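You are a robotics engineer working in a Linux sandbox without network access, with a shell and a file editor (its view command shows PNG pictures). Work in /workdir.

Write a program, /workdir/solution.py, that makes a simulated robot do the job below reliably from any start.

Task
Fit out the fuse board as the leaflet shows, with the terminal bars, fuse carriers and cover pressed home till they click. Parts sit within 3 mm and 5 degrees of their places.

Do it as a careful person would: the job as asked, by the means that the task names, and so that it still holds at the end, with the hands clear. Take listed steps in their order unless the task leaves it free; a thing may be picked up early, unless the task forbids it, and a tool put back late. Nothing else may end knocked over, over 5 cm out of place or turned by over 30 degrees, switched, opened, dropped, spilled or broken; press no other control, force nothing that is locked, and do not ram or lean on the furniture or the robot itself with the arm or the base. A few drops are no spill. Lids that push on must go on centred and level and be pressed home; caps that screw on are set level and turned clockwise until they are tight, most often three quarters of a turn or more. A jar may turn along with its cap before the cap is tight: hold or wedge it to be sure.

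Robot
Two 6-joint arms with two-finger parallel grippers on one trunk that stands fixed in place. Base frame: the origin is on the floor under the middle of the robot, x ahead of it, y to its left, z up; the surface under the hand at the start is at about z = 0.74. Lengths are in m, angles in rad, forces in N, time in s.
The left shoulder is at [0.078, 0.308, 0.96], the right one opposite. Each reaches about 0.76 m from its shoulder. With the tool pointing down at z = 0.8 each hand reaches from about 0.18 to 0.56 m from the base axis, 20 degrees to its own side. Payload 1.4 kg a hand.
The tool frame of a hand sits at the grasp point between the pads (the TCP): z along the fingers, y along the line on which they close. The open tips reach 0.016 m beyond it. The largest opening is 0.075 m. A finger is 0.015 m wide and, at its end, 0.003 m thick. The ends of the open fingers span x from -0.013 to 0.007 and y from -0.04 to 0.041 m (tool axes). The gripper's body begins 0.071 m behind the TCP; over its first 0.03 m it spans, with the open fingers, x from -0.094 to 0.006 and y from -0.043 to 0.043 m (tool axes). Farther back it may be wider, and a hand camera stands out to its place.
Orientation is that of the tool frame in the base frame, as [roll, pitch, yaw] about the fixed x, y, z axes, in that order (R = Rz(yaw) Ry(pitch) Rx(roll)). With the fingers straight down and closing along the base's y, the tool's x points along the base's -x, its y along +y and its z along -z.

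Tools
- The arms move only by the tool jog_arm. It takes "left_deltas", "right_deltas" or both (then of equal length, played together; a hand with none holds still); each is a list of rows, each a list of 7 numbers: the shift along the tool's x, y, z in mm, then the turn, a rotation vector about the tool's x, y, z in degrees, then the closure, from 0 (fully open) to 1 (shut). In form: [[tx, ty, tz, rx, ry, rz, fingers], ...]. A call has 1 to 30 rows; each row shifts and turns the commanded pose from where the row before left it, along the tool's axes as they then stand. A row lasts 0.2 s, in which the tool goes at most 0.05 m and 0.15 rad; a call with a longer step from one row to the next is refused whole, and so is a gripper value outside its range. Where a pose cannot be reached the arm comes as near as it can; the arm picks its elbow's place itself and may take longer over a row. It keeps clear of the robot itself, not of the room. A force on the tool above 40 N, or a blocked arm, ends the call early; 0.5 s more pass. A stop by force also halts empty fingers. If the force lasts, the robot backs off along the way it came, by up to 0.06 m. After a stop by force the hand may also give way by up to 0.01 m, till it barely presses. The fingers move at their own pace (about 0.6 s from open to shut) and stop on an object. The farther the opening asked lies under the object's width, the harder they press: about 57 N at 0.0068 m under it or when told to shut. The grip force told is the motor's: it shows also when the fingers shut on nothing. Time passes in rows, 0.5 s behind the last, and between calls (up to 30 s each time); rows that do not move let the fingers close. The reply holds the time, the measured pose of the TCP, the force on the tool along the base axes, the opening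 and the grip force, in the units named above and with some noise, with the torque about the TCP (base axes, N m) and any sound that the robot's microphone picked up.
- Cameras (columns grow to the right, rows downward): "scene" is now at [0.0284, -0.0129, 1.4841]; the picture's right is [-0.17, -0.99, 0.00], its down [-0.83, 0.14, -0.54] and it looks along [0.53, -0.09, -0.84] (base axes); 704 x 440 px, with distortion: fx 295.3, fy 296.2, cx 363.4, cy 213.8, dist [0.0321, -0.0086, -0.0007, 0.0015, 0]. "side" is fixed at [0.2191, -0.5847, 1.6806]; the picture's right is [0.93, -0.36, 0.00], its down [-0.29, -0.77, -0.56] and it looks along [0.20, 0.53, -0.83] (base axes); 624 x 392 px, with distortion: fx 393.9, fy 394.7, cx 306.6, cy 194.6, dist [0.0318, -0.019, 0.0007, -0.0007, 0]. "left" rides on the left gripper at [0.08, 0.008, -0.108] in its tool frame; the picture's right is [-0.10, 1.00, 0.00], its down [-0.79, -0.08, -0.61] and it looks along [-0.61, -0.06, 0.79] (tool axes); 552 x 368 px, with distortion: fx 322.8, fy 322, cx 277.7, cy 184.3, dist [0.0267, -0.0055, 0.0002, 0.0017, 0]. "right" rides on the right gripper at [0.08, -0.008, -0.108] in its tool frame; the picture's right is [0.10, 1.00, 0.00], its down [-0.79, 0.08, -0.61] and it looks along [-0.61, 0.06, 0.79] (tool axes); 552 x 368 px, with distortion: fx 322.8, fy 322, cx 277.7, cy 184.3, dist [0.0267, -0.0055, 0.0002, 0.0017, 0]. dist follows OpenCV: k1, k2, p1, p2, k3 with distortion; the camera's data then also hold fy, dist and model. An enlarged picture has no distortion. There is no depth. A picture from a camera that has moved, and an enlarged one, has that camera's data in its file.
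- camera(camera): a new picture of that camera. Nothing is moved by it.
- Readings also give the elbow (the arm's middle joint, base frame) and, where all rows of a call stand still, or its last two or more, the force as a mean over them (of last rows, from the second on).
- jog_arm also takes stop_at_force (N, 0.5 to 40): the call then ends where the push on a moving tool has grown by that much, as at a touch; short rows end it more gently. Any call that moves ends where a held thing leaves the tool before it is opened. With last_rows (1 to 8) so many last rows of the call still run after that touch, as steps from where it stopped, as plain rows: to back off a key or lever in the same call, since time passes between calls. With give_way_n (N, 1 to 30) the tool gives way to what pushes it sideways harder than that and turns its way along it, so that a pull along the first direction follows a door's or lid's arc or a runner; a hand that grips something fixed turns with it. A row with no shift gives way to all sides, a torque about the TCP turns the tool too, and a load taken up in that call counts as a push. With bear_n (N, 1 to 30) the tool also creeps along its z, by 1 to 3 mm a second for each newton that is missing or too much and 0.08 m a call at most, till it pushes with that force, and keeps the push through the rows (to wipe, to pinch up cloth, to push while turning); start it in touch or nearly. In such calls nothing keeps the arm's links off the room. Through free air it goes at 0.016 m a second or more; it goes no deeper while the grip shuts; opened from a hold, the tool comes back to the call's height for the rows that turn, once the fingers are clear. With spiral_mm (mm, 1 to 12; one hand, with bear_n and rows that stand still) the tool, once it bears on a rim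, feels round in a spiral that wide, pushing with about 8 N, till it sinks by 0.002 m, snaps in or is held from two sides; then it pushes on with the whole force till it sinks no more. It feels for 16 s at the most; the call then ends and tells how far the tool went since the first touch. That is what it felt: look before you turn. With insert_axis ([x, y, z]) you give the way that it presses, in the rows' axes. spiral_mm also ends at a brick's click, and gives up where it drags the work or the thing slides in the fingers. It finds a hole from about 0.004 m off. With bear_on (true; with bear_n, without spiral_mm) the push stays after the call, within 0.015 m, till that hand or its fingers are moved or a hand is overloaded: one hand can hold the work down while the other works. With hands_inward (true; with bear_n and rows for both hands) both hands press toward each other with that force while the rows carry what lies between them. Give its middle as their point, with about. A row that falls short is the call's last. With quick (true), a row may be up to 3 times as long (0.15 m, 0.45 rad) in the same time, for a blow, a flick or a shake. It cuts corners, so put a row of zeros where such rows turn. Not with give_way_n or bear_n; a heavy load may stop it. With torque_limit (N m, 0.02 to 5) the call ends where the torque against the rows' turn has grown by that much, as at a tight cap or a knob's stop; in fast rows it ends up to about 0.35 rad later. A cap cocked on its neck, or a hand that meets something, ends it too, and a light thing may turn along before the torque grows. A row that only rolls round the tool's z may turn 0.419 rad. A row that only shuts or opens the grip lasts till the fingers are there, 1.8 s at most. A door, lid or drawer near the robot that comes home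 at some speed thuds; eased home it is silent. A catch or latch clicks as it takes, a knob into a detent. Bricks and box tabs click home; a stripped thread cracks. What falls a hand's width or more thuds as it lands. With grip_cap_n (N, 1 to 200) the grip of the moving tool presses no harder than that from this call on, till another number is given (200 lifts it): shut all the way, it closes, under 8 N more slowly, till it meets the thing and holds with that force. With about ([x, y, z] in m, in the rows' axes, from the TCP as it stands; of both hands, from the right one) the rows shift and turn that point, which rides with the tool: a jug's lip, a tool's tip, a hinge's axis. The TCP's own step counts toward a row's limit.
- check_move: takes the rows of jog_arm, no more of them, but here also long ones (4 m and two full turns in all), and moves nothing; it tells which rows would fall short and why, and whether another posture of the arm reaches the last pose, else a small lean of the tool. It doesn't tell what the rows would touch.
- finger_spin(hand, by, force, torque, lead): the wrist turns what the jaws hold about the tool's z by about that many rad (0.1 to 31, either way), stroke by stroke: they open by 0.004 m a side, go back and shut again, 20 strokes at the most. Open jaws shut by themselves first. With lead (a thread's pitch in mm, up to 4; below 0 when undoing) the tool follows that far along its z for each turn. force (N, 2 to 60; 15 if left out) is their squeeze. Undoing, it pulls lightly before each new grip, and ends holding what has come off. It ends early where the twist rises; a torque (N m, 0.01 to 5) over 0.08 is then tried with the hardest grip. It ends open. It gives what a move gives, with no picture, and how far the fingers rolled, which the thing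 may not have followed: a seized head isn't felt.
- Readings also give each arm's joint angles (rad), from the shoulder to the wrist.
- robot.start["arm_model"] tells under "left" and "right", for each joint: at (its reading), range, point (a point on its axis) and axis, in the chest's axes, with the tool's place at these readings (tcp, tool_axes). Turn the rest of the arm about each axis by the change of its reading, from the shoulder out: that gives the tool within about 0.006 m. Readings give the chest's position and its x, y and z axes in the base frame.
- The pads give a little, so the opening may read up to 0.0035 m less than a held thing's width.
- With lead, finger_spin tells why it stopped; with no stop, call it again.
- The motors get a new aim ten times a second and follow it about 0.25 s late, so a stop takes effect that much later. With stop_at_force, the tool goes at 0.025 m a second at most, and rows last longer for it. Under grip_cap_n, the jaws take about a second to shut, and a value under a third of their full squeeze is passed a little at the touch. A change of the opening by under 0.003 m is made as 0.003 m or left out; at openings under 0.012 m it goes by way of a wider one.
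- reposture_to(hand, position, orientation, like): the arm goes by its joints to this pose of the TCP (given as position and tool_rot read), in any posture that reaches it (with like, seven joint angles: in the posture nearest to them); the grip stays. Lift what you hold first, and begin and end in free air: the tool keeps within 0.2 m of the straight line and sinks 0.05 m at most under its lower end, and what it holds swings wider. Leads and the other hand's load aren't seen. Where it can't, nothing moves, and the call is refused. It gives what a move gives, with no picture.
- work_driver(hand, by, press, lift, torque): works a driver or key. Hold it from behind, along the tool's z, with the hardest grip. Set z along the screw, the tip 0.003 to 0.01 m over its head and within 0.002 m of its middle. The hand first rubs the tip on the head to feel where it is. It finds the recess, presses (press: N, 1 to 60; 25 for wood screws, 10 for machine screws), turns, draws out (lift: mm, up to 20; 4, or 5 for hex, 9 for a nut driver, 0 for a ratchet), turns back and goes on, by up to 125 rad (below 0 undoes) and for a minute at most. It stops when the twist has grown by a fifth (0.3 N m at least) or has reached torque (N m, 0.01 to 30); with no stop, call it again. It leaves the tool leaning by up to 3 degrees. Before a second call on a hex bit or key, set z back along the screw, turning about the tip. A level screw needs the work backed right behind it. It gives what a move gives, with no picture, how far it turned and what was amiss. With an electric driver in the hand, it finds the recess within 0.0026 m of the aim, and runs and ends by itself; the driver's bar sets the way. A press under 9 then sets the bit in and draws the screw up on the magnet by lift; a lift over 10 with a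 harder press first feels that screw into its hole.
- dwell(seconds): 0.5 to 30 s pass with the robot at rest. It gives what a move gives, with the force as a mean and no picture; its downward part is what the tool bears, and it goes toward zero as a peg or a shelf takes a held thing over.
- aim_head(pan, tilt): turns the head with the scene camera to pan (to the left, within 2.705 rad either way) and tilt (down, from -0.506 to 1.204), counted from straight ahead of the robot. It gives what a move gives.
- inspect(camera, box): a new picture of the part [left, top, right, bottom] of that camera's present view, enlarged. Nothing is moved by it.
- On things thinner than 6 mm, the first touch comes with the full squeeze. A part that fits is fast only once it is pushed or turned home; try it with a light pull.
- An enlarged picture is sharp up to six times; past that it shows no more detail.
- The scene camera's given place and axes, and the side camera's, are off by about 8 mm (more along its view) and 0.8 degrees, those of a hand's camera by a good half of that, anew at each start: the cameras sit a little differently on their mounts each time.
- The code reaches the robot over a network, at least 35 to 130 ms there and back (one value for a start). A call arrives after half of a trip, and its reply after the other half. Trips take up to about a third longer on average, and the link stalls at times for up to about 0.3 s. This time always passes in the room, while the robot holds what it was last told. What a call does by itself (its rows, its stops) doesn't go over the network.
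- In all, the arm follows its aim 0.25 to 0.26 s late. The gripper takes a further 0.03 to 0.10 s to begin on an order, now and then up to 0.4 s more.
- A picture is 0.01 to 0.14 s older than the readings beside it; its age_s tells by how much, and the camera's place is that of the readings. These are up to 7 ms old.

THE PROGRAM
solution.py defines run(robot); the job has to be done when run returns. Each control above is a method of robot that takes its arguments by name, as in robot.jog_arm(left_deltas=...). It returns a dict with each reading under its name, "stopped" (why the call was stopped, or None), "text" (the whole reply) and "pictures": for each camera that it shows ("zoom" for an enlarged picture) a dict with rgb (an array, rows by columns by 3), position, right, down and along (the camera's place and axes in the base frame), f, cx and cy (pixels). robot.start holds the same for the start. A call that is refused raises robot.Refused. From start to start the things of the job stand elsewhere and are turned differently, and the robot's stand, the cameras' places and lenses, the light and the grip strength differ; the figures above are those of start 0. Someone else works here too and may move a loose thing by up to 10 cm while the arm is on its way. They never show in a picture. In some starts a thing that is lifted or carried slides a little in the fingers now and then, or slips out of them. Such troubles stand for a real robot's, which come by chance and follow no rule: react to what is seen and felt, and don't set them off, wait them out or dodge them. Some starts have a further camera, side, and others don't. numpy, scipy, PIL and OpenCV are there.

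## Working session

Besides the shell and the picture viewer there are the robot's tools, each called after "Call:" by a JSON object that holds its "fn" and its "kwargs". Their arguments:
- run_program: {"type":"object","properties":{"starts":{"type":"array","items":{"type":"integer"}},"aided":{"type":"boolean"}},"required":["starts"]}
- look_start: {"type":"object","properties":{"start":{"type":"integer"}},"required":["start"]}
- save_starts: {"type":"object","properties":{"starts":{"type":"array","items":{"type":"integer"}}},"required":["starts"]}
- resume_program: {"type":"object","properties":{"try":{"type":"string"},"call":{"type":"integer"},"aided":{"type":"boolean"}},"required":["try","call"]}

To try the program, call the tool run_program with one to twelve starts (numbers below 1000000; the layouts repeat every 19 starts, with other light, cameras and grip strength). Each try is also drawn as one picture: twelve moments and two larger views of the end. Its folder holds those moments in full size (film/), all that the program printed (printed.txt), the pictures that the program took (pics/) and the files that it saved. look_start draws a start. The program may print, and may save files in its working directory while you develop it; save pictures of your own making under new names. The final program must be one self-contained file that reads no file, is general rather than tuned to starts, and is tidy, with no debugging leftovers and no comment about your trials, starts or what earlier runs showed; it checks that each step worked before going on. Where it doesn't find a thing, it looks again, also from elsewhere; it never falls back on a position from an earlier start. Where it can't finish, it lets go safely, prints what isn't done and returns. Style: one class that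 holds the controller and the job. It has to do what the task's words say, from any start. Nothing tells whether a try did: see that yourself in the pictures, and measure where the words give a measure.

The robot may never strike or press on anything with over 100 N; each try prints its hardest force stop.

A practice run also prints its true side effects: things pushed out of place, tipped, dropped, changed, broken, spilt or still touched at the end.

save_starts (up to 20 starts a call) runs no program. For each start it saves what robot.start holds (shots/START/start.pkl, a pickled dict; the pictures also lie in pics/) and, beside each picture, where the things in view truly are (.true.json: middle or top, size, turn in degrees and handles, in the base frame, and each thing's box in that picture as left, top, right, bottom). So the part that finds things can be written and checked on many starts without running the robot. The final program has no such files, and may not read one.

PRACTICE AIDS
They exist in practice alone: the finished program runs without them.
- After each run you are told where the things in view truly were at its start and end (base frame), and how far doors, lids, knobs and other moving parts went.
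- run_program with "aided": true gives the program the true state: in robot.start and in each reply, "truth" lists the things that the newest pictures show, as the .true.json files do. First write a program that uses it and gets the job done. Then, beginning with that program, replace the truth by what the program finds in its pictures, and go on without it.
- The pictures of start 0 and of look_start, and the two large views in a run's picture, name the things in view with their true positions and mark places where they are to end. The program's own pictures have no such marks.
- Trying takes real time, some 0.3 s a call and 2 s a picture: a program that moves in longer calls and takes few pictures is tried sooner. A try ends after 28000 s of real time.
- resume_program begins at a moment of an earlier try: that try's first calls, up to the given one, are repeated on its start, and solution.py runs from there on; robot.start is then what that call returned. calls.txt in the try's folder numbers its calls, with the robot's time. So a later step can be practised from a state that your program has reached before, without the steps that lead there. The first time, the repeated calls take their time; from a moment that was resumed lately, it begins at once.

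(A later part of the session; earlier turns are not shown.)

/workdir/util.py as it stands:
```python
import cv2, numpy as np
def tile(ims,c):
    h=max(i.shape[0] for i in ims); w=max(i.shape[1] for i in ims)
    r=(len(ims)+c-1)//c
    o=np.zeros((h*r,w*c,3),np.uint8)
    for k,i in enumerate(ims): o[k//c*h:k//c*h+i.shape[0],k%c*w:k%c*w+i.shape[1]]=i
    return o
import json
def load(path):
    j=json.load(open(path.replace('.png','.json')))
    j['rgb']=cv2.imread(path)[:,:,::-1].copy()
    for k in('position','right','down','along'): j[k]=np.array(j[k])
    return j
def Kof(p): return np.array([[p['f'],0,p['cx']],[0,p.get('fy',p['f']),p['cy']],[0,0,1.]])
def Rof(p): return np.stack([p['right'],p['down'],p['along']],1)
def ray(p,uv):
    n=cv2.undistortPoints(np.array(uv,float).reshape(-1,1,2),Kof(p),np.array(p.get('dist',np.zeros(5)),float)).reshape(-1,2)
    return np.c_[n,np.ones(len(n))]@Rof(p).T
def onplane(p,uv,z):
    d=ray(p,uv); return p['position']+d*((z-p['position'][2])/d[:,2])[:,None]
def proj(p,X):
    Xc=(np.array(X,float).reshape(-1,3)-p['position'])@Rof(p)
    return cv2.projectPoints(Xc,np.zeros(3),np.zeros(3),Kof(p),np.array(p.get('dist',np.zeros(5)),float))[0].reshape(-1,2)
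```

```bash
cd /workdir && sed -n 1,300p src/f_job.py
```

```text
# ---------------------------------------------------------------- the controller and the job

LEANS = (-35, -30, -25, -20, -10, 0, 10, 15, 20, 25, 30, 35, 40, 44, 48, 52, 56)
SLANTS = [(0, 0), *product((-8, 8, -14, 14, -20, 20), (0,)), *product((-14, 0, 14), (-20, 20))]
DOWN = 3.5    # a part that stands no higher over its seat than this is all the way in
FLEX = 0.35    # mm for each newton by which the arm bends without its readings showing it
NUDGES = ((0, 0), (5, 0), (-5, 0), (0, 2.5), (0, -2.5))    # sideways forces that free a part hanging on an edge
SHAKE = (0, 0.5, -0.5, 0.5, -0.5, 0)    # small rolls of the hand, which free the joints from their friction


class FuseBoardJob:
    """Steps that fail raise RuntimeError; the hand then lets go, looks again and tries anew."""

    def __init__(self, robot):
        self.robot = robot
        self.sizes = {name: picture["rgb"].shape[1::-1] for name, picture in robot.start["pictures"].items()}
        self.arms = [make_arm(name, robot.start) for name in ("left", "right")]
        self.take_readings(robot.start)
        for arm in self.arms:
            arm.aim = arm.read
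        self.seats = seats()
        self.loose = []
        self.board = self.head = self.whole = self.working = None
        self.clicked = False

    # ------------------------------------------------------------ moving

    def take_readings(self, reply):
        for arm in self.arms:
            axes = Rotation.from_euler("xyz", reply[f"{arm.name}_tool_rot"]).as_matrix()
            arm.read = frame(np.array(reply[f"{arm.name}_position"]) * 1000, axes)
            arm.joints = solve(arm, arm.read, np.array(reply[f"{arm.name}_joint angles"])[JOINTS])[0]
            arm.pose = true_pose(arm, arm.joints)
            arm.opening = reply[f"{arm.name}_opening"] * 1000
            arm.force = np.array(reply[f"{arm.name}_ft_force"])

    def send(self, arm, aims=(), pace=30.0, still=0, pushing=False):
        """Leads the arm's command through these poses, in rows rounded as the robot rounds them."""
        rows = []
        for aim in aims:
            start, twist = arm.aim, between(arm.aim, aim)
            count = int(max(np.linalg.norm(twist[:3]) / pace, np.linalg.norm(twist[3:]) / 0.12)) + 1
            for n in range(1, count + 1):
                row = between(arm.aim, start @ step(twist * n / count))
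                rows.append([*row[:3].round(1), *np.degrees(row[3:]).round(2), arm.closure])
                arm.aim = arm.aim @ frame(rows[-1][:3]) @ spin(*rows[-1][3:6])
        rows = np.array(rows + [[0] * 6 + [arm.closure]] * still, float).tolist()
        for first in range(0, len(rows), 30):
            reply = self.robot.jog_arm(**{f"{arm.name}_deltas": rows[first:first + 30]})
            self.take_readings(reply)
            self.clicked |= any(sound in str(reply.get("heard")) for sound in ("snap", "click"))
            if reply["stopped"] or "out of reach" in reply["text"]:
                self.hold_still(arm, reply)
                if pushing and "blocked" in str(reply["stopped"]):
                    return
                raise RuntimeError(f"the {arm.name} arm was stopped: {reply['stopped'] or 'out of reach'}")

    def hold_still(self, arm, reply):
        """A stop changes the command by an unknown amount; this sets it to the pose of the reply."""
        arm.aim = arm.read
        with suppress(self.robot.Refused):
            self.take_readings(self.robot.reposture_to(
                hand=arm.name, position=reply[f"{arm.name}_position"], orientation=reply[f"{arm.name}_tool_rot"],
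                like=reply[f"{arm.name}_joint angles"]))

    def set_fingers(self, arm, opening):
        arm.closure = float(np.clip(1 - opening / FULL_OPENING, 0, 1))
        self.send(arm, still=3)

    def reach(self, arm, target):
        joints, room = joints_for(arm, target)
        if room < 2:
            raise RuntimeError(f"the {arm.name} arm cannot reach {target[:3, 3].round()}")
        return joints

    def command(self, arm, target, force=0.0, point=None, aside=(0, 0)):
        """The command that holds the tool at a pose while a point of it pushes down, and perhaps aside."""
        joints = self.reach(arm, target)
        weight = 0 if arm.held is None else KINDS[arm.held.thing.kind].weight
        lead = give(arm, joints, (*aside, weight - force), (0, 0, 0) if point is None else point - target[:3, 3])
        return frame(arm.trim) @ forward(arm, np.clip(joints + lead, arm.low + 0.02, arm.high - 0.02))[0]

    def glide(self, arm, target, pace=10.0, shake=SHAKE):
        """Goes straight to a nearby pose; gives how far the tool stays off, along the base axes."""
        aim = self.command(arm, target)
        self.send(arm, [aim @ spin(z=roll) for roll in shake], pace)
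        return (arm.pose - target)[:3, 3]

    def settle(self, arm, target, within=1.0, pace=10.0, rounds=5):
        """Glides to a pose and trims the command until the tool is there."""
        for count in range(rounds):
            miss = self.glide(arm, target, pace)
            note('  settle', miss) #DEV
            if np.linalg.norm(miss[:2]) < within and abs(miss[2]) < 2 + within:
                break
            arm.trim = np.clip(arm.trim - (0.4 if count else 0.15) * miss, (-4, -4, -4), (4, 4, 12))
        return miss

    def rise(self, arm, height, pace=6.0):
        """Goes straight up, and a little towards the robot if the arm is at full stretch."""
        targets = [frame((-back, 0, height)) @ arm.pose for back in range(0, 60, 4)]
        target = next((target for target in targets if joints_for(arm, target)[1] > 3), targets[0])
        for _ in range(3):
            if self.glide(arm, target, pace, SHAKE[-3:])[2] > -4:
                break

    def sweep(self, arm, *stations, pace=35.0):
        """A free move by the joints, through these joint angles."""
        path = [solve(arm, arm.aim, arm.joints)[0]]
        for joints in stations:
            path += list(np.linspace(path[-1], joints, int(np.abs(joints - path[-1]).max() / 0.11) + 2)[1:])
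        arm.trim = np.zeros(3)
        self.send(arm, [forward(arm, joints)[0] for joints in path[1:]], pace)

    def obstacles(self, without=None):
        things = [(thing.model, thing.pose) for thing in self.loose if thing is not without]
        return [(self.board_model(), self.board), *things]

    def travel(self, arm, target):
        """Goes to a pose over everything in between, and not along the leaflet at the back."""
        points = hand_points(FULL_OPENING * (1 - arm.closure) if arm.held is None else arm.opening)
        if arm.held is not None:
            points = np.r_[points, apply(arm.held.pose, surface_points(arm.held.model))]
        start, obstacles = arm.pose, self.obstacles()
        drawn = [frame((min(0, 600 - pose[0, 3]), 0, 0)) @ pose for pose in (start, target)]
        way = [start, *drawn, target] if np.linalg.norm((start - target)[:2, 3]) > 60 else [start, target]
        level = min(max(start[2, 3], target[2, 3]), min(start[2, 3], target[2, 3]) + 60)
        floor = TABLE_Z + (62 if len(way) > 2 else 15)
        for lift in (0, 12, 25, 40, 55, 70, 90, 115):
            stations = [joints_for(arm, raised(pose, max(0, level + lift - pose[2, 3])))[0] for pose in way]
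            swept = np.concatenate([apply(true_pose(arm, joints), points)
                                    for a, b in zip(stations, stations[1:])
                                    for joints in np.linspace(a, b, int(np.abs(a - b).max() / 0.04) + 2)])
            low = swept[swept[:, 2] < TABLE_Z + 115]
            if not len(low) or (low[:, 2].min() > floor and clearance(low, obstacles) > 12):
                break
        pace = 35 if arm.held is None else 25
        if level + lift > start[2, 3] + 10:
            self.sweep(arm, stations[0], pace=pace)
        self.sweep(arm, *stations[1:], pace=pace)
        if level + lift > target[2, 3] + 2:
            self.sweep(arm, self.reach(arm, target), pace=15)

    def park(self, arm):
        """Takes the hand out of the head camera's view and out of the other hand's way."""
        target = pointing((170, arm.side * 540, 950), arm.side * 45)
        if self.board is None:
            self.sweep(arm, self.reach(arm, target))
        elif np.linalg.norm((arm.pose - target)[:3, 3]) > 60:
            self.travel(arm, target)

    def approach(self, arm, target, opening):
        """Parks the other hand and brings this one, empty, to a pose."""
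        self.park(self.arms[arm is self.arms[0]])
        self.working, arm.closure = arm, float(1 - opening / FULL_OPENING)
        self.travel(arm, target)

    def bear(self, arm, target, force, point=None, aside=(0, 0)):
        """Pushes a point down with a force; gives how far the tool is off the target."""
        aim = self.command(arm, target, force, point, aside)
        self.send(arm, [aim @ spin(z=roll) for roll in SHAKE[-3:]], pace=10, pushing=True)
        note('bear', force, aside, arm.force, (arm.pose - target)[:3, 3], between(target, arm.pose)[3:] * 57.3, self.clicked) #DEV
        return (arm.pose - target)[:3, 3]

    def strength(self, arm, target, point):
        """The hardest push that the arm can keep up in this pose."""
        return MOST_GIVE / np.abs(give(arm, joints_for(arm, target)[0], (0, 0, -1), point - target[:3, 3])).max()

    # ------------------------------------------------------------ seeing

    def picture(self, camera, box=None):
        box = (0, 0, *self.sizes[camera]) if box is None else box
        return make_view(self.robot.inspect(camera=camera, box=[int(side) for side in box])["pictures"]["zoom"])

    def zoom_on(self, camera, x, y):
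        """An enlarged picture of the head camera that holds this stretch of the table."""
        pixels = project(self.whole, apply(inverse(camera), list(product(x, y, (TABLE_Z, TABLE_Z + 50)))))
        return self.picture("scene", [*np.maximum(pixels.min(0), 0), *np.minimum(pixels.max(0), self.sizes["scene"])])

    def board_model(self):
        blocks = board_blocks()
        for seat in self.seats:
            if seat.filled:
                shape = KINDS[seat.kind]
                size = np.abs(seat.pose[:3, :3] @ shape.size)
                blocks.append(block(*apply(seat.pose, (0, 0, shape.base)), size, seat.colour, shape.radius, 0.4))
        return solid(blocks)

    def find_the_board(self):
        """Finds the board, and from it the head camera's true pose."""
        for pan, tilt in ((0.0, 0.95), (0.15, 0.9), (-0.15, 1.0)):
            self.take_readings(self.robot.aim_head(pan=pan, tilt=tilt))
            self.whole = self.picture("scene")
            rough = find_board(self.whole)
            if rough is None:
                continue
            x, y = rough[:2, 3]
            view = self.zoom_on(self.whole.told, (x - 110, x + 110), (y - 215, y + 215))
            fit = locate(view, self.board_model(), inverse(view.told) @ rough, spread(8, 1.5))
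            if fit.quality > 0.5:
                self.board = levelled(view.told @ fit.pose, TABLE_Z)
                self.head = self.board @ inverse(fit.pose)
                return
        raise RuntimeError("the board is not to be seen")

    def survey(self):
        """Finds the parts that are not yet on the board."""
        for arm in self.arms:
            self.park(arm)
        views = [self.zoom_on(self.head, (290, 810), (y - 240, y + 240)) for y in (-380, 0, 380)]
        wanted = [(seat.kind, seat.colour) for seat in self.seats if not seat.filled]
        self.loose = find_parts(table_map(views, self.head), wanted)
        note('survey', len(self.loose), 'of', len(wanted)) #DEV

    def calibrate_camera(self, arm):
        """Finds where the hand's camera truly sits from the fingertips in its picture."""
        self.set_fingers(arm, FULL_OPENING)
        for x, y, lean in ((300, 350, -10), (280, 280, -15), (330, 420, -5), (260, 380, -20)):
            self.sweep(arm, self.reach(arm, pointing((x, arm.side * y, 930), 0, lean)))
            view = self.picture(arm.name)
            told = inverse(view.told) @ arm.read
            tips = (APEX + (0, arm.opening / 2, 0)) * [(1, -1, 1), (1, 1, 1)]
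            found = [find_apex(view, pixel) for pixel in project(view, apply(told, tips))]
            if all(pixel is not None for pixel in found):
                def misfit(twist):
                    return np.r_[(project(view, apply(told @ step(twist), tips)) - found).ravel(),
                                 twist[:3] * 0.05, twist[3:] * 40]
                result = least_squares(misfit, np.zeros(6))
                note('eye', result.x * DEG, result.cost) #DEV
                if result.cost < 1.0:
                    arm.eye = told @ step(result.x)
                    return
        raise RuntimeError(f"the {arm.name} fingertips are not to be seen")

    def calibrate_arm(self, arm):
        """Looks at the board from several postures to learn the arm's errors."""
        self.park(self.arms[arm is self.arms[0]])
        good = 0
        for x, y, z, yaw, lean in ((80, -60, 160, 0, 15), (30, -30, 125, 0, 35), (110, -20, 120, 75, 0),
                                   (100, -70, 140, -25, 10), (60, -50, 170, 20, 25), (20, -80, 150, 0, 20)):
            place = apply(self.board, (-arm.side * x, y, z))
            self.sweep(arm, self.reach(arm, pointing(place, arm.side * yaw, lean)))
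            good += self.sight_board(arm, self.look(arm), tries=1200 if good else 3000) is not None
            if good == 3:
                return
        raise RuntimeError(f"the {arm.name} camera does not make out the board")

    def look(self, arm):
        view = self.picture(arm.name)
        hide_hand(view, arm.eye, arm.opening)
        return view

    def sight_board(self, arm, view, covered=(), tries=800):
        """Learns from the board where the arm is; gives the board's pose in the camera's frame, or None."""
        view = Record(**{**vars(view), "free": view.free.copy()})
        if len(covered):
            hide(view, covered, 6)
        doubt, tool = tool_doubt(arm), inverse(self.board) @ arm.pose
        fit = locate(view, self.board_model(), arm.eye @ inverse(tool), carried(doubt, tool), tries=tries)
        seen = self.board @ inverse(fit.pose) @ arm.eye
        cov, surprise = carried(fit.cov, inverse(seen) @ self.board), between(arm.pose, seen)
        note('board', fit.match, fit.quality, surprise * DEG, np.sqrt(np.diag(cov)) * DEG) #DEV
        if fit.match < 0.5 or fit.quality < 0.45 or surprise @ np.linalg.solve(doubt + cov, surprise) > 50:
            return None
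        learn(arm, seen, cov)
        arm.pose = true_pose(arm, arm.joints)
        return fit.pose

    def sight_loose(self, arm, thing, pose, doubt):
        """A loose part's pose as this arm has to reckon with it here."""
        view, camera = self.look(arm), arm.eye @ inverse(arm.pose)
        others = [(model, camera @ place) for model, place in self.obstacles(thing)
                  if np.linalg.norm((place - thing.pose)[:2, 3]) < 90 + 0.9 * model.span.max()]
        fit = locate(view, thing.model, camera @ pose, doubt, others, tries=600)
        note('loose', fit.match, fit.quality, between(camera @ pose, fit.pose) * DEG) #DEV
        if fit.match < 0.5 or fit.quality < 0.45:
            raise RuntimeError(f"the {thing.colour} {thing.kind} is not where it was")
        return levelled(inverse(camera) @ fit.pose)

    def find_again(self, arm, thing):
        """A first sight of a loose part from the hand, near where the head camera saw it."""
        doubt = carried(tool_doubt(arm), inverse(thing.pose) @ arm.pose) + spread((3, 3, 1), (0.3, 0.3, 5))
        return self.sight_loose(arm, thing, thing.pose, doubt)

    def sight_held(self, arm, view, doubt):
        """Measures anew how the part lies in the hand; tells whether it was made out."""
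        held = arm.held
        others = [(self.board_model(), arm.eye @ inverse(arm.pose) @ self.board)]
        fit = locate(view, held.model, arm.eye @ held.pose, doubt, others, tries=500)
        note('held', fit.match, fit.quality, between(arm.eye @ held.pose, fit.pose) * DEG) #DEV
        if fit.quality > 0.4:
            held.pose = inverse(arm.eye) @ fit.pose
        return fit.quality > 0.4

    def sight_seated(self, arm, seat):
        """How a part that has been let go lies in its seat's frame, or None."""
        view, model = self.look(arm), solid(part_blocks(seat.kind, seat.colour))
        place = arm.eye @ inverse(arm.pose) @ self.board @ seat.pose
        board = self.sight_board(arm, view, apply(raised(place, 2), corners(model)[::len(model.span)]))
        board = place @ inverse(seat.pose) if board is None else board
```

```bash
cd /workdir && sed -n 300,600p src/f_job.py
```

```text
        board = place @ inverse(seat.pose) if board is None else board
        fit = locate(view, model, board @ raised(seat.pose, 1), spread((0.8, 1, 2.5), (4, 3, 1)),
                     [(self.board_model(), board)], tries=500)
        note('seated', fit.match, fit.quality, between(board @ seat.pose, fit.pose) * DEG) #DEV
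        return None if fit.quality < 0.4 else inverse(board @ seat.pose) @ fit.pose

    # ------------------------------------------------------------ planning

    def strain(self, arm, tool, opening, obstacles, least_room=9):
        """A cost for a tool pose, from the room that the joints and the hand have; infinite if they have none."""
        points = apply(tool, hand_points(opening))
        room = joints_for(arm, tool)[1] if points[:, 2].min() > TABLE_Z - 3.5 else 0
        if room < least_room:
            return np.inf
        gap = clearance(points[points[:, 2] < TABLE_Z + 110], obstacles)
        return np.inf if gap < 0.5 else 1.5 * max(0, 22 - room) + 8 * max(0, 3 - gap)

    def hands(self, most_lean=90):
        return [(number, lean) for number in (0, 1) for lean in LEANS if abs(lean) <= most_lean]

    def ways_to_take(self, thing, pose, hands, slants=((0, 0),)):
        """The best grip on a thing at this pose, for each (arm's number, lean) that has one."""
        width, around, ways = KINDS[thing.kind].size[0], self.obstacles(thing), {}
        for (number, lean), flip, (roll, skew) in product(hands, (0, 180), slants):
            grip = grasp(thing.kind, lean, flip, roll, skew)
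            for slack in (14, 8):
                opening = min(width + slack + 0.5 * abs(skew), FULL_OPENING)
                cost = (self.strain(self.arms[number], pose @ grip, opening, around)
                        + 2 * abs(roll) + 0.8 * abs(skew) + 14 - slack)
                if cost < ways.get((number, lean), Record(cost=np.inf)).cost:
                    ways[number, lean] = Record(cost=cost, grip=grip, opening=opening)
        return ways

    def ways_to_set(self, thing, goal, hands, rolls=(0,)):
        """The best turn of a held thing at its goal, for each (arm's number, lean) that has one."""
        width, around, ways = KINDS[thing.kind].size[0], self.obstacles(thing), {}
        for (number, lean), flip, roll in product(hands, (0, 180), rolls):
            turned = spin(z=flip) @ spin(y=roll)
            tool = raised(goal @ turned @ grasp(thing.kind, lean), 3)
            cost = self.strain(self.arms[number], tool, width + 2, around) + 4 * abs(roll) + 0.5 * abs(lean - 10)
            if cost < ways.get((number, lean), Record(cost=np.inf)).cost:
                ways[number, lean] = Record(cost=cost, turned=turned)
        return ways

    def plan(self, thing, takings, settings):
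        """The best pair of a way to take a thing and a way to set it down, or None."""
        plans = [Record(thing=thing, arm=self.arms[number], lean=lean, grip=take.grip, opening=take.opening,
                        turned=settings[number, lean].turned,
                        cost=take.cost + settings[number, lean].cost + 10 * (self.arms[number] is not self.working))
                 for (number, lean), take in takings.items() if (number, lean) in settings]
        return cheapest(plans)

    def plan_relay(self, thing, takings, settings):
        """A plan that takes a thing to a free spot on the table, from where it can be fitted."""
        hands = sorted(takings, key=lambda hand: takings[hand].cost + 0.5 * abs(hand[1]))[:3]
        around, points, plans = self.obstacles(thing), surface_points(thing.model), []
        for x, y, yaw in product((360, 405, 470), range(-120, 361, 60), (-90, -45, 0, 45)):
            spot = frame((x, y, TABLE_Z)) @ spin(z=yaw)
            if clearance(apply(spot, points), around) > 25:
                there = self.plan(thing, takings, self.ways_to_set(thing, spot, hands))
                onward = there and self.plan(thing, self.ways_to_take(thing, spot, settings), settings)
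                if onward:
                    there.spot = spot
                    there.cost += onward.cost + 0.03 * np.linalg.norm((spot - thing.pose)[:2, 3])
                    plans.append(there)
        return cheapest(plans)

    def plan_drag(self, thing):
        """A plan that hooks a far part from behind and draws it nearer along the table."""
        around, plans = self.obstacles(thing), []
        for arm, lean, flip, behind in product(self.arms, range(-58, 59, 4), (0, 180), (14, 9, 5)):
            grip = hook(lean, flip, np.sign(lean) * behind)
            back = -np.sign(lean) * (thing.pose @ spin(z=flip))[:3, 0]
            cost = self.strain(arm, thing.pose @ grip, 0, around, 5) if abs(lean) > 20 else np.inf
            for length in range(15, 151, 15) if cost < np.inf else ():
                pose = frame(back * length) @ thing.pose
                if (clearance(apply(pose, surface_points(thing.model)), around) < 18
                        or self.strain(arm, pose @ grip, 0, around, 5) == np.inf):
                    break
                plans.append(Record(thing=thing, arm=arm, grip=grip, shift=back * length,
                                    cost=cost + abs(lean) - 4 * behind + 2 * max(pose[0, 3], 620)))
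        return cheapest(plans)

    # ------------------------------------------------------------ handling parts

    def pick(self, plan):
        arm, thing, shape = plan.arm, plan.thing, KINDS[plan.thing.kind]
        over = top_of(thing.kind) - shape.tip + 9
        self.approach(arm, raised(thing.pose @ plan.grip, over + 16), plan.opening)
        pose = self.find_again(arm, thing)
        self.settle(arm, raised(pose @ plan.grip, over), 2.0)
        pose = self.sight_loose(arm, thing, pose, spread(1.5, (0.4, 0.4, 2)))
        miss = self.settle(arm, pose @ plan.grip, 1.2, pace=3, rounds=4)
        if miss[2] > 3:
            raise RuntimeError(f"the fingers do not get down beside the {thing.colour} {thing.kind}")
        self.set_fingers(arm, 0)
        note('gripped', miss, arm.opening) #DEV
        if not shape.size[0] - 4 < arm.opening < shape.size[0] + 4:
            self.set_fingers(arm, max(plan.opening, arm.opening + 6))
            raise RuntimeError(f"the fingers missed the {thing.colour} {thing.kind}")
        self.loose = [other for other in self.loose if other is not thing]
        held = inverse(frame(miss @ pose[:3, :3] * (0, 1, 1)) @ grasp(thing.kind, plan.lean))
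        slant = np.degrees(np.arcsin(abs(plan.grip[2, 1])))
        arm.held = Record(thing=thing, pose=held, origin=pose @ plan.grip @ held,
                          model=solid(part_blocks(thing.kind, thing.colour)))
        self.send(arm, [self.command(arm, raised(arm.pose, shape.below + rise)) for rise in (3, 8, 14, 22)], pace=5)
        if not self.sight_held(arm, self.look(arm), spread((0.7, 2.5, 2.5), (4, 1 + slant / 2, 1))):
            raise RuntimeError(f"the {thing.colour} {thing.kind} does not lie well in the hand")

    def let_go(self, arm, target, slack):
        """Keeps the part lightly down on its place, opens the fingers a little and takes them straight up."""
        kind = arm.held.thing.kind
        with suppress(RuntimeError):
            self.send(arm, [self.command(arm, target, 1.2)], pace=15)
        note('eased', (arm.pose - target)[:3, 3]) #DEV
        arm.held = None
        self.set_fingers(arm, KINDS[kind].size[0] + slack)
        self.rise(arm, top_of(kind) - KINDS[kind].tip + 16, pace=4)

    def put_down(self, arm, spot):
        """Stands the held part on the table, or in the rack."""
        thing, target = arm.held.thing, spot @ inverse(arm.held.pose)
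        below = KINDS[thing.kind].below
        self.travel(arm, raised(target, below + 22))
        self.settle(arm, raised(target, below + 8), 1.0 if below else 3.0)
        self.glide(arm, target, pace=2)
        self.bear(arm, target, 2)
        thing.pose = levelled(arm.pose @ arm.held.pose, thing.pose[2, 3])
        self.let_go(arm, target, 10)
        self.loose.append(thing)

    def drag(self, plan):
        arm, thing = plan.arm, plan.thing
        self.approach(arm, raised(thing.pose @ plan.grip, 35), 0)
        pose = self.find_again(arm, thing)
        target = pose @ plan.grip
        self.settle(arm, raised(target, 18), 2.0)
        note('hooked', self.glide(arm, target, pace=3)) #DEV
        self.glide(arm, frame(plan.shift) @ target, pace=6, shake=[0])
        self.rise(arm, 35)
        thing.pose = frame(plan.shift) @ thing.pose
        thing.pose = levelled(self.find_again(arm, thing), TABLE_Z)

    def line_up(self, arm, place, height):
        """Holds the part true over its place on the board; gives the tool's pose for the part at that place."""
        for count in range(4):
            target = self.board @ place @ inverse(arm.held.pose)
            self.settle(arm, raised(target, height + (0 if count else 5)), 1.0 if count else 2.5)
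            view = self.look(arm)
            seen = self.sight_held(arm, view, spread((0.4, 1.5, 1.5), (2.5, 0.5, 0.5)))
            board = self.sight_board(arm, view, apply(arm.eye @ arm.held.pose, corners(arm.held.model)))
            if seen and board is not None and count:
                note('off', between(board @ place, arm.eye @ arm.held.pose) * DEG) #DEV
                target = self.board @ place @ inverse(arm.held.pose)
                if np.linalg.norm((arm.pose - target)[:2, 3]) > 1:
                    self.settle(arm, raised(target, height))
                return target
        raise RuntimeError("the part cannot be lined up with its place")

    def press_in(self, arm, target, shape):
        """Lowers the held part into its seat and presses it down; tells whether it went all the way."""
        point = apply(target @ arm.held.pose, (0, 0, shape.base + shape.size[2] / 2))
        self.glide(arm, target, pace=2)
        height = self.bear(arm, target, 4, point)[2]
        if height > shape.caught:
            return False
        for force in shape.pushes:
            if self.clicked or (height < DOWN and force > self.strength(arm, target, point)):
                break
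            for aside in NUDGES if force == shape.pushes[0] else NUDGES[:1]:
                height = self.bear(arm, target, force, point, aside)[2]
                if height < DOWN:
                    break
        return self.clicked or height < DOWN

    def insert(self, seat, plan):
        arm, shape, place = plan.arm, KINDS[seat.kind], seat.pose @ plan.turned
        self.travel(arm, raised(self.board @ place @ inverse(arm.held.pose), shape.entry + 16))
        self.clicked = False
        for _ in range(5):
            target = self.line_up(arm, place, shape.entry + 6)
            if self.press_in(arm, target, shape):
                break
        else:
            raise RuntimeError(f"the {seat.name} does not go in")
        seat.filled, seat.done = True, self.clicked
        self.let_go(arm, target, 3 if seat.kind == "shield" else 6)
        if seat.kind == "shield":
            self.sight_seated(arm, seat)
            seat.done = True

    def push_home(self, seat):
        """Presses a part that lies in its seat with the shut fingers of the arm that can push hardest there."""
        point = apply(self.board @ seat.pose, (0, 0, top_of(seat.kind)))
        plans = []
        for arm, yaw, lean in product(self.arms, (-30, -15, 0, 15, 30), range(0, 50, 5)):
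            target = poking(point, yaw, lean)
            strain = self.strain(arm, raised(target, 4), 0, self.obstacles())
            plans.append(Record(arm=arm, target=target, cost=0.3 * strain + 0.03 * abs(yaw)
                                + 4 * (arm is not self.working) - self.strength(arm, target, point)))
        arm, target = cheapest(plans).arm, cheapest(plans).target
        note('== push', seat.name, arm.name, between(pointing(point), target)[3:] * 57.3, self.strength(arm, target, point)) #DEV
        self.approach(arm, raised(target, 25), 0)
        self.sight_board(arm, self.look(arm))
        self.settle(arm, raised(target, 10), 1.5)
        self.clicked = False
        self.glide(arm, target, pace=3)
        for force in (4, 11, 17, 23, 29):
            miss = self.bear(arm, target, force, point) + (0, 0, FLEX * force)
            if self.clicked or np.linalg.norm(miss[:2]) > 4 + 0.2 * force or not -6 < miss[2] < 5 + FLEX * force:
                break
        seat.done = self.clicked
        self.glide(arm, target, pace=15)
        self.rise(arm, 25)
        if not seat.done:
            raise RuntimeError(f"the {seat.name} does not click")

    def fill(self, seat):
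        """Gets a fitting part into a seat, by way of the table if it lies awkwardly."""
        things = [thing for thing in self.loose if (thing.kind, thing.colour) == (seat.kind, seat.colour)]
        if not things:
            raise RuntimeError(f"there is no {seat.colour} {seat.kind} to be seen")
        rolls = (0, -1.5, 1.5, -2.5, 2.5) if seat.kind == "bar" else (0,)
        settings = self.ways_to_set(things[0], self.board @ seat.pose, self.hands(KINDS[seat.kind].lean), rolls)
        for _ in range(6):
            plan = cheapest(self.plan(thing, self.ways_to_take(thing, thing.pose, settings), settings)
                            for thing in things)
            if plan:
                note('==', seat.name, plan.arm.name, plan.lean, plan.opening, plan.cost) #DEV
                self.pick(plan)
                return self.insert(seat, plan)
            thing = min(things, key=lambda thing: thing.pose[0, 3])
            takings = self.ways_to_take(thing, thing.pose, self.hands(), SLANTS if seat.kind == "bar" else SLANTS[:1])
            plan = self.plan_relay(thing, takings, settings)
            if plan:
                note('== relay', thing.pose[:2, 3], plan.arm.name, plan.lean, plan.opening, plan.cost, plan.spot[:2, 3], heading(plan.spot)) #DEV
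                self.pick(plan)
                self.put_down(plan.arm, plan.spot @ plan.turned)
                continue
            plan = self.plan_drag(thing)
            if not plan:
                break
            note('== drag', thing.pose[:2, 3], plan.arm.name, plan.shift) #DEV
            self.drag(plan)
        raise RuntimeError(f"the {seat.colour} {seat.kind} cannot be got at")

    def prepare(self):
        for arm in self.arms:
            self.calibrate_camera(arm)
            self.park(arm)
        self.find_the_board()
        self.survey()
        for arm in self.arms:
            self.calibrate_arm(arm)

    def recover(self):
        """Frees the hands after a mishap and looks the table over again."""
        arm = self.working
        if arm is not None:
            held = arm.held
            if held is not None and arm.opening > KINDS[held.thing.kind].size[0] - 4:
                self.rise(arm, 20)
                self.put_down(arm, held.origin)
            arm.held = None
            self.rise(arm, 30)
        self.survey()

    def persist(self, seat, task, state):
        """Works on a seat until it is in this state."""
        for attempt in range(6):
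            try:
                if attempt:
                    self.recover()
                if not getattr(seat, state):
                    task(seat)
                return
            except RuntimeError as mishap:
                note('MISHAP', mishap) #DEV
                print(f"{seat.name}: {mishap}")
        raise RuntimeError(f"the {seat.name} could not be fitted")

    def run(self):
        try:
            self.prepare()
            for number in sorted({seat.step for seat in self.seats}):
                for task, state in ((self.fill, "filled"), (self.push_home, "done")):
                    for seat in self.seats:
                        if seat.step == number:
                            self.persist(seat, task, state)
        except RuntimeError as mishap:
            print(f"Stopping: {mishap}.")
        for arm in self.arms:
            with suppress(RuntimeError):
                self.park(arm)
        missing = [seat.name for seat in self.seats if not seat.done]
        print("Not done: " + ", ".join(missing) + "." if missing else "The fuse board is fitted out.")


def run(robot):
    FuseBoardJob(robot).run()
```

```bash
cd /workdir && cat tmp/eye.py tmp/maps.py tmp/plans.py tmp/st.py; cat n.sh; cat build.py; ls runs | tail -12; ls runs/026_start22
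```

```text
import sys; sys.path.insert(0,'/workdir'); sys.path.insert(0,'/workdir/tmp')
from st import *
import glob
for d in sorted(glob.glob('runs/026*')):
    run=d.split('/')[1]; L=getlog(run); calls={n:(k,r) for n,_,k,r in L.calls}
    ins=[int(l.split()[0]) for l in open(d+'/calls.txt') if l.split()[-1]=='inspect' and int(l.split()[0])<14]
    for c in ins:
        if c-1 not in calls or 'pan' in calls[c-1][0]: continue
        k,r=calls[c-1]; name=list(k)[0].split('_')[0]
        view=make_view(load(picfile(run,c)))
        read=frame(np.array(r[name+'_position'])*1000,Rotation.from_euler('xyz',r[name+'_tool_rot']).as_matrix())
        told=inverse(view.told)@read; tips=(APEX+(0,r[name+'_opening']*500,0))*[(1,-1,1),(1,1,1)]
        px=project(view,apply(told,tips)); f=[find_apex(view,p) for p in px]
        print(run,c,name,round(view.f),px.ravel(),[None if a is None else (a-p).round(1).tolist() for a,p in zip(f,px)])
import sys; sys.path.insert(0,'/workdir'); sys.path.insert(0,'/workdir/tmp')
from st import *
def chart_of(run):
    L=getlog(run); d=rundir(run)
    n=[int(l.split()[0]) for l in L.lines if ' survey ' in l][0]
    views=[make_view(load(picfile(run,c))) for c in (n-2,n-1,n)]
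    f=[f for f in L.fits if f['call']==n-3][0]; v=make_view(load(picfile(run,n-3)))
    board=levelled(v.told@f['fit'].pose,TABLE_Z); head=board@inverse(f['fit'].pose)
    return views,head,board
if __name__=='__main__':
    ims=[]
    for run in sys.argv[1:]:
        views,head,board=chart_of(run); print(run,board[:2,3],heading(board).round(1))
        ch=table_map(views,head); im=ch.image+1.5*ch.image.mean(2,keepdims=True)
        im=np.clip(im,0,255).astype(np.uint8).transpose(1,0,2)[::-1,::-1,::-1].copy()
        for x in range(300,900,100): cv2.line(im,(0,(860-x)//2),(15,(860-x)//2),(0,0,255))
        ims.append(im)
    cv2.imwrite('tmp/a.png',tile(ims,2))
import sys; sys.path.insert(0,'/workdir')
import main; from main import *
import pickle,json,time
main.note=lambda *a:None
np.set_printoptions(precision=0,suppress=True,linewidth=200)
lay=pickle.load(open('tmp/lay.pkl','rb'))
def setup(s):
    job=FuseBoardJob(Record(start=pickle.load(open(f'shots/{s}/start.pkl','rb')))); job.board=frame((540,0,740))@spin(z=-90)
    job.loose=[make_thing(k,'brass' if k=='bar' else 'brown',levelled(p,740)) for k,p in lay[s]]
    for x in json.load(open(f'shots/{s}/pics/000_scene.true.json'))['things']:
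        c,_,k=x['name'].split(); job.loose.append(make_thing(k,c,frame((*np.array(x['centre'][:2])*1000,740+24*(k=='carrier')))@spin(z=x['yaw']),'wood' if k=='carrier' else 'table'))
    return job
def desc(p):
    g=p.grip; return f'{p.arm.name[0]} lean{getattr(p,"lean",0)} roll{np.degrees(np.arcsin(abs(g[2,1]))):.0f} skew{np.degrees(np.arcsin(abs(g[1,1]))):.0f} c{p.cost:.0f}'
if __name__=='__main__':
  for s in map(int,sys.argv[1:]):
    job=setup(s); o=[]
    def put_down(arm,spot): p=job.last; o.append(f'relay {p.thing.pose[:2,3]} {desc(p)} to {p.spot[:2,3]} {heading(p.spot):.0f};'); p.thing.pose=p.spot; job.loose.append(p.thing)
    def drag(p): o.append(f'DRAG {p.thing.pose[:2,3]} {desc(p)} by {p.shift[:2]};'); p.thing.pose=frame(p.shift)@p.thing.pose
    def pick(p): job.loose=[t for t in job.loose if t is not p.thing]; job.working=p.arm; job.last=p
    def insert(seat,p): seat.filled=True; o.append(f'{p.arm.name[0]}{p.lean}/{p.cost:.0f}'+(f' r{np.degrees(np.arcsin(p.turned[2,0])):.0f}\n   ' if seat.kind=='bar' else ''))
    job.put_down,job.drag,job.pick,job.insert=put_down,drag,pick,insert
    t=time.time()
    for seat in job.seats:
        try: job.fill(seat)
        except RuntimeError as e: o.append(f'FAIL {e};')
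    print(s,*o,f't={time.time()-t:.0f}',flush=True)
import sys; sys.path.insert(0,'/workdir')
from show import *
np.set_printoptions(precision=1,suppress=True,linewidth=200)
def state(run,cp):
    j=FuseBoardJob.__new__(FuseBoardJob); vars(j).update(pickle.loads(getlog(run).states[cp]))
    j.loose=[make_thing(t.kind,t.colour,t.pose,t.ground) for t in j.loose]
    old=j.seats; j.seats=seats()
    for a,b in zip(old,j.seats): b.filled=a.filled; b.done=getattr(a,'done',a.filled)
    return j
#!/bin/bash
# n.sh RUN [from-call] [to-call] : notes without tracebacks (RUN may be 026_start20)
grep -v "^ *File\|^    \+[^ 0-9]\|^Trace" $(ls -d runs/$1* | head -1)/notes.txt | awk -v f=${2:-0} -v t=${3:-99999} '($1+0>=f && $1+0<=t) || $1+0==0' | sed 's/; the commanded pose is now the measured one//; s/(the readings are from after the stop)//; s/the force on the tool passed its limit/FORCE/' | cut -c1-170
import sys,glob,re
src=''.join(open(f).read() for f in sorted(glob.glob('/workdir/src/[a-f]_*.py')))
open('/workdir/main.py','w').write(src)
if 'final' in sys.argv: out=''.join(l for l in src.splitlines(True) if not l.rstrip().endswith('#DEV'))
else: out=src+'\n'+open('/workdir/src/dev.py').read()+''.join(open(f).read() for f in sys.argv[1:])
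open('/workdir/solution.py','w').write(out)
022_start0
023_start0
024_start0
025_start0
026_start20
026_start21
026_start22
026_start23
026_start24
026_start25
026_start26
026_start27
calls.txt
film
film.png
log.pkl
notes.txt
pics
printed.txt
solution.py
```

```bash
cd /workdir && cat show.py; cat resume.py; for s in 20 24 26; do echo == $s; grep -E "MISHAP|==|survey|Trace" runs/026_start$s/notes.txt | head -30; done
```

```text
"""python3 show.py RUN call[,call..] [cols] [crop x0,y0,x1,y1] [zoom] [nofit] -> tmp/a.png with the fits drawn"""
import sys,pickle,glob
from main import *
from util import load,tile
def rundir(r): return sorted(glob.glob(f'/workdir/runs/{r}*'))[0]
def picfile(run,call):
    d=rundir(run)
    calls=[int(l.split()[0]) for l in open(d+'/calls.txt') if l.split()[-1]=='inspect']
    files=sorted(glob.glob(d+'/pics/*_zoom.png'),key=lambda f:int(f.split('/')[-1].split('_')[0]))
    return files[calls.index(call)-len(calls)]
def getview(run,f):
    p=load(picfile(run,f['call'])); v=make_view(p); v.raw=p['rgb']; v.free=cv2.imdecode(f['free'],0); return v
def getlog(run): return pickle.load(open(rundir(run)+'/log.pkl','rb'))
def draw(im,v,model,pose,others,zoom,col):
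    o=outline(v,model,pose,others,True)
    for (u,w),c in zip(project(v,apply(pose,o.points)),o.crease):
        u,w=int(round((u+.5)*zoom-.5)),int(round((w+.5)*zoom-.5))
        if 0<=u<im.shape[1] and 0<=w<im.shape[0]: im[w,u]=(255,255,0) if c else col
if __name__=='__main__':
    run=sys.argv[1]; L=getlog(run); ims=[]; zoom=float(sys.argv[5]) if len(sys.argv)>5 else 1
    for c in map(int,sys.argv[2].split(',')):
        im=cv2.resize(cv2.imread(picfile(run,c)),None,fx=zoom,fy=zoom,interpolation=cv2.INTER_CUBIC)
        im=(255*(im/255.)**.7).astype(np.uint8)
        for f in L.fits:
            if f['call']==c and 'nofit' not in sys.argv: draw(im,getview(run,f),f['model'],f['fit'].pose,f['others'],zoom,(255,0,255) if len(f['model'].span)>10 else (0,255,0))
        if len(sys.argv)>4 and ',' in sys.argv[4]:
            x0,y0,x1,y1=[int(int(x)*zoom) for x in sys.argv[4].split(',')]; im=im[y0:y1,x0:x1].copy()
        cv2.putText(im,str(c),(3,14),0,.5,(255,255,255)); ims.append(im)
    cv2.imwrite('/workdir/tmp/a.png',tile(ims,int(sys.argv[3]) if len(sys.argv)>3 else 3))
"""python3 resume.py RUN CALL [extra files] -> solution.py that goes on from that checkpoint"""
import sys,subprocess,base64,zlib
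from show import getlog,rundir
L=getlog(sys.argv[1]); call=int(sys.argv[2]); assert call in L.states, sorted(L.states)
subprocess.run(['python3','build.py',*sys.argv[3:]])
open('solution.py','a').write(f"\nRESUME = ({call}, {base64.b64encode(zlib.compress(L.states[call]))!r})\n")
print(rundir(sys.argv[1]),call)
== 20
  18    15 survey 18 of 19
  34    74 == relay [652.7 -229.5] right 15 24.00 73.72 [405.0 -120.0] 0.00
  54   131 == terminal bar 1 left 40 24.00 25.00
  61   151 MISHAP the brass bar is not where it was
  68   164 survey 18 of 19
  69   180 == terminal bar 1 left 40 24.00 15.00
  90   223 MISHAP the left arm was stopped: stopped in row 2 (left hand): the force on the tool passed its limit at 40 N (the readings are from after the stop); the commanded pose is now the measured one
  92   226 MISHAP the left arm was stopped: stopped in row 6 (left hand): the force on the tool passed its limit at 40 N (the readings are from after the stop); the commanded pose is now the measured one
 110   262 survey 18 of 19
 111   277 == terminal bar 1 left 44 24.00 17.00
 117   293 MISHAP the brass bar is not where it was
 125   308 survey 18 of 19
 126   324 == terminal bar 1 left 44 24.00 17.00
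 153   379 == drag [793.4 -254.2] right [-135.0 -1.2 -0.0]
 156   394 MISHAP the left arm was stopped: stopped in row 1 (left hand): the force on the tool passed its limit at 40 N (the readings are from after the stop); the commanded pose is now the measured one
 158   397 MISHAP the left arm was stopped: stopped in row 7 (left hand): the force on the tool passed its limit at 40 N (the readings are from after the stop); the commanded pose is now the measured one
 163   403 MISHAP the left arm was stopped: stopped in row 2 (left hand): the force on the tool passed its limit at 40 N (the readings are from after the stop); the commanded pose is now the measured one
 165   406 MISHAP the left arm was stopped: stopped in row 6 (left hand): the force on the tool passed its limit at 40 N (the readings are from after the stop); the commanded pose is now the measured one
 167   409 MISHAP the left arm was stopped: stopped in row 4 (left hand): the force on the tool passed its limit at 40 N (the readings are from after the stop); the commanded pose is now the measured one
 169   411 MISHAP the left arm was stopped: stopped in row 6 (left hand): the force on the tool passed its limit at 40 N (the readings are from after the stop); the commanded pose is now the measured one
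== 24
  18    15 survey 19 of 19
  33    74 == relay [604.4 -300.4] right 15 24.00 45.57 [405.0 -120.0] 0.00
  53   129 == terminal bar 1 left 40 24.00 25.00
  82   186 == relay [690.0 -213.4] right 48 34.00 112.48 [405.0 -120.0] 45.00
  84   200 MISHAP the left arm was stopped: stopped in row 3 (left hand): the force on the tool passed its limit at 40 N (the readings are from after the stop); the commanded pose is now the measured one
  89   206 MISHAP the left arm was stopped: stopped in row 3 (left hand): the force on the tool passed its limit at 40 N (the readings are from after the stop); the commanded pose is now the measured one
  91   210 MISHAP the left arm was stopped: stopped in row 6 (left hand): the force on the tool passed its limit at 40 N (the readings are from after the stop); the commanded pose is now the measured one
  93   213 MISHAP the left arm was stopped: stopped in row 8 (left hand): the force on the tool passed its limit at 40 N (the readings are from after the stop); the commanded pose is now the measured one
  96   216 MISHAP the left arm was stopped: stopped in row 2 (left hand): the force on the tool passed its limit at 40 N (the readings are from after the stop); the commanded pose is now the measured one
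  99   220 MISHAP the left arm was stopped: stopped in row 2 (left hand): the force on the tool passed its limit at 40 N (the readings are from after the stop); the commanded pose is now the measured one
== 26
  16    13 survey 19 of 19
  32    71 == relay [700.1 -190.8] right 25 24.00 103.97 [405.0 -120.0] 0.00
  35    93 MISHAP the right arm cannot reach [ 705. -189.  786.]
  42   105 survey 19 of 19
  43   121 == relay [700.1 -190.8] right 25 24.00 93.95 [405.0 -120.0] 0.00
  47   148 MISHAP the right arm cannot reach [ 702. -189.  783.]
  54   160 survey 19 of 19
  55   176 == relay [700.1 -190.8] right 25 24.00 93.98 [405.0 -120.0] 0.00
  59   200 MISHAP the right arm cannot reach [ 711. -188.  792.]
  64   207 MISHAP the right arm was stopped: stopped in row 2 (right hand): the force on the tool passed its limit at 40 N (the readings are from after the stop); the commanded pose is now the measured one
  67   211 MISHAP the right arm was stopped: stopped in row 3 (right hand): the force on the tool passed its limit at 40 N (the readings are from after the stop); the commanded pose is now the measured one
  75   223 survey 19 of 19
  76   239 == relay [700.1 -190.8] right 25 24.00 94.02 [405.0 -120.0] 0.00
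  80   264 MISHAP the right arm cannot reach [ 703. -188.  785.]
```

```bash
cd /workdir && ./n.sh 026_start20 50 170; cat tmp/calls.py
```

```text
  51   127 bear 2 (0, 0) [-0.3 0.1 2.4] [0.7 -0.0 2.1] [-0.0 -0.1 0.1] False
  52   127 eased [0.6 0.5 2.2]
  54   131 == terminal bar 1 left 40 24.00 25.00
  61   151 loose 0.14 0.00 [0.0 0.0 0.0 0.0 -0.0 -0.0]
  61   151 MISHAP the brass bar is not where it was
  68   164 survey 18 of 19
  69   180 checkpoint
  69   180 == terminal bar 1 left 40 24.00 15.00
  73   193 loose 0.63 0.78 [-1.3 -0.1 0.4 -0.1 0.0 -0.4]
  74   196   settle [1.6 -0.9 3.8]
  75   196 loose 0.58 0.95 [-1.4 -1.5 1.9 0.2 -0.0 -0.1]
  76   199   settle [2.3 0.6 2.8]
  77   201   settle [0.7 -0.8 1.8]
  78   202 gripped [0.7 -0.8 1.8] 8.90
  80   204 held 0.65 1.00 [0.3 -0.5 -0.3 0.5 0.3 0.3]
  84   215   settle [-2.5 -0.4 -5.0]
  85   217   settle [1.5 -0.6 2.8]
  86   217 held 0.26 0.40 [0.0 0.3 0.6 0.1 0.0 0.1]
  86   217 board 0.78 0.78 [0.1 -7.4 -0.3 0.1 0.5 0.0] [0.1 0.1 0.2 0.1 0.1 0.1]
  87   220   settle [-1.5 -0.7 1.2]
  88   222   settle [-2.4 -0.1 0.1]
  89   223 TEXT stopped in row 2 (left hand): FORCE at 40 N 
  90   223 MISHAP the left arm was stopped: stopped in row 2 (left hand): FORCE at 40 N 
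  91   225 TEXT stopped in row 6 (left hand): FORCE at 40 N 
  92   226 MISHAP the left arm was stopped: stopped in row 6 (left hand): FORCE at 40 N 
  97   239   settle [0.3 0.1 1.7]
  99   243 bear 2 (0, 0) [0.2 1.6 1.9] [-0.7 -0.7 1.4] [-0.0 -0.0 -0.1] False
 100   244 eased [0.1 -0.6 2.0]
 110   262 survey 18 of 19
 111   277 checkpoint
 111   277 == terminal bar 1 left 44 24.00 17.00
 115   290 loose 0.58 0.56 [-8.7 5.9 0.7 0.2 0.3 -0.7]
 116   293   settle [0.1 -0.0 0.7]
 117   293 loose 0.54 0.41 [1.0 -0.5 0.9 0.1 -0.0 -1.1]
 117   293 MISHAP the brass bar is not where it was
 125   308 survey 18 of 19
 126   324 checkpoint
 126   324 == terminal bar 1 left 44 24.00 17.00
 130   337 loose 0.55 0.56 [-8.4 -3.8 2.2 -0.2 0.2 -0.4]
 131   339   settle [2.0 1.4 1.5]
 132   341   settle [0.7 -0.1 1.8]
 133   341 loose 0.61 0.95 [0.0 0.8 -0.1 0.1 0.1 -0.1]
 134   344   settle [0.8 -0.1 1.7]
 135   346 gripped [0.8 -0.1 1.7] 9.10
 137   348 held 0.65 1.00 [0.3 -0.6 0.3 0.3 0.4 0.1]
 141   359   settle [-2.4 -0.5 -6.4]
 142   361   settle [0.4 -0.1 1.7]
 143   361 held 0.53 0.76 [-0.3 -0.1 -0.3 -1.1 -0.1 -0.3]
 143   361 board 0.77 0.78 [0.4 -3.0 0.4 -0.0 0.1 -0.0] [0.1 0.1 0.3 0.1 0.1 0.1]
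 144   364   settle [-1.3 -0.4 -3.9]
 145   366   settle [1.4 -0.8 3.0]
 146   367   settle [-0.9 0.2 -2.1]
 147   367 held 0.36 0.71 [-0.1 -0.5 0.2 -0.2 -0.0 -0.1]
 147   367 board 0.56 0.70 [-0.2 1.6 0.2 -0.1 -0.1 -0.0] [0.1 0.1 0.3 0.1 0.1 0.1]
 147   367 off [-0.8 -0.4 11.0 -0.4 -0.1 -0.0]
 149   373 TEXT heard: snap
 149   373 bear 4 (0, 0) [5.4 -1.9 3.5] [-1.9 -0.1 -2.2] [0.3 0.1 -0.2] True
 150   374 eased [-1.3 0.0 -0.9]
 153   379 checkpoint
 153   379 == drag [793.4 -254.2] right [-135.0 -1.2 -0.0]
 155   393 TEXT stopped in row 1 (left hand): FORCE at 40 N 
 156   394 MISHAP the left arm was stopped: stopped in row 1 (left hand): FORCE at 40 N 
 157   396 TEXT stopped in row 7 (left hand): FORCE at 40 N 
 158   397 MISHAP the left arm was stopped: stopped in row 7 (left hand): FORCE at 40 N 
 162   402 TEXT stopped in row 2 (left hand): FORCE at 40 N 
 163   403 MISHAP the left arm was stopped: stopped in row 2 (left hand): FORCE at 40 N 
 164   406 TEXT stopped in row 6 (left hand): FORCE at 40 N 
 165   406 MISHAP the left arm was stopped: stopped in row 6 (left hand): FORCE at 40 N 
 166   408 TEXT stopped in row 4 (left hand): FORCE at 40 N 
 167   409 MISHAP the left arm was stopped: stopped in row 4 (left hand): FORCE at 40 N 
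 168   410 TEXT stopped in row 6 (left hand): FORCE at 40 N 
 169   411 MISHAP the left arm was stopped: stopped in row 6 (left hand): FORCE at 40 N 
 170   413 TEXT stopped in row 3 (left hand): FORCE at 40 N 
import sys; sys.path.insert(0,'/workdir')
from show import *
np.set_printoptions(precision=0,suppress=True,linewidth=220)
L=getlog(sys.argv[1]); arm=sys.argv[2]
for n,name,k,r in L.calls:
    if int(sys.argv[3])<=n<=int(sys.argv[4]):
        rows=k.get(arm+'_deltas')
        print(n,name[:4],len(rows) if rows else '-',np.array(r[arm+'_position'])*1000,'q',np.degrees(r[arm+'_joint angles'])[JOINTS],'F',np.array(r[arm+'_ft_force']),'op',round(r[arm+'_opening']*1000,1),(r['stopped'] or '')[:18], np.array(rows[0][:6]) if rows else '')
```

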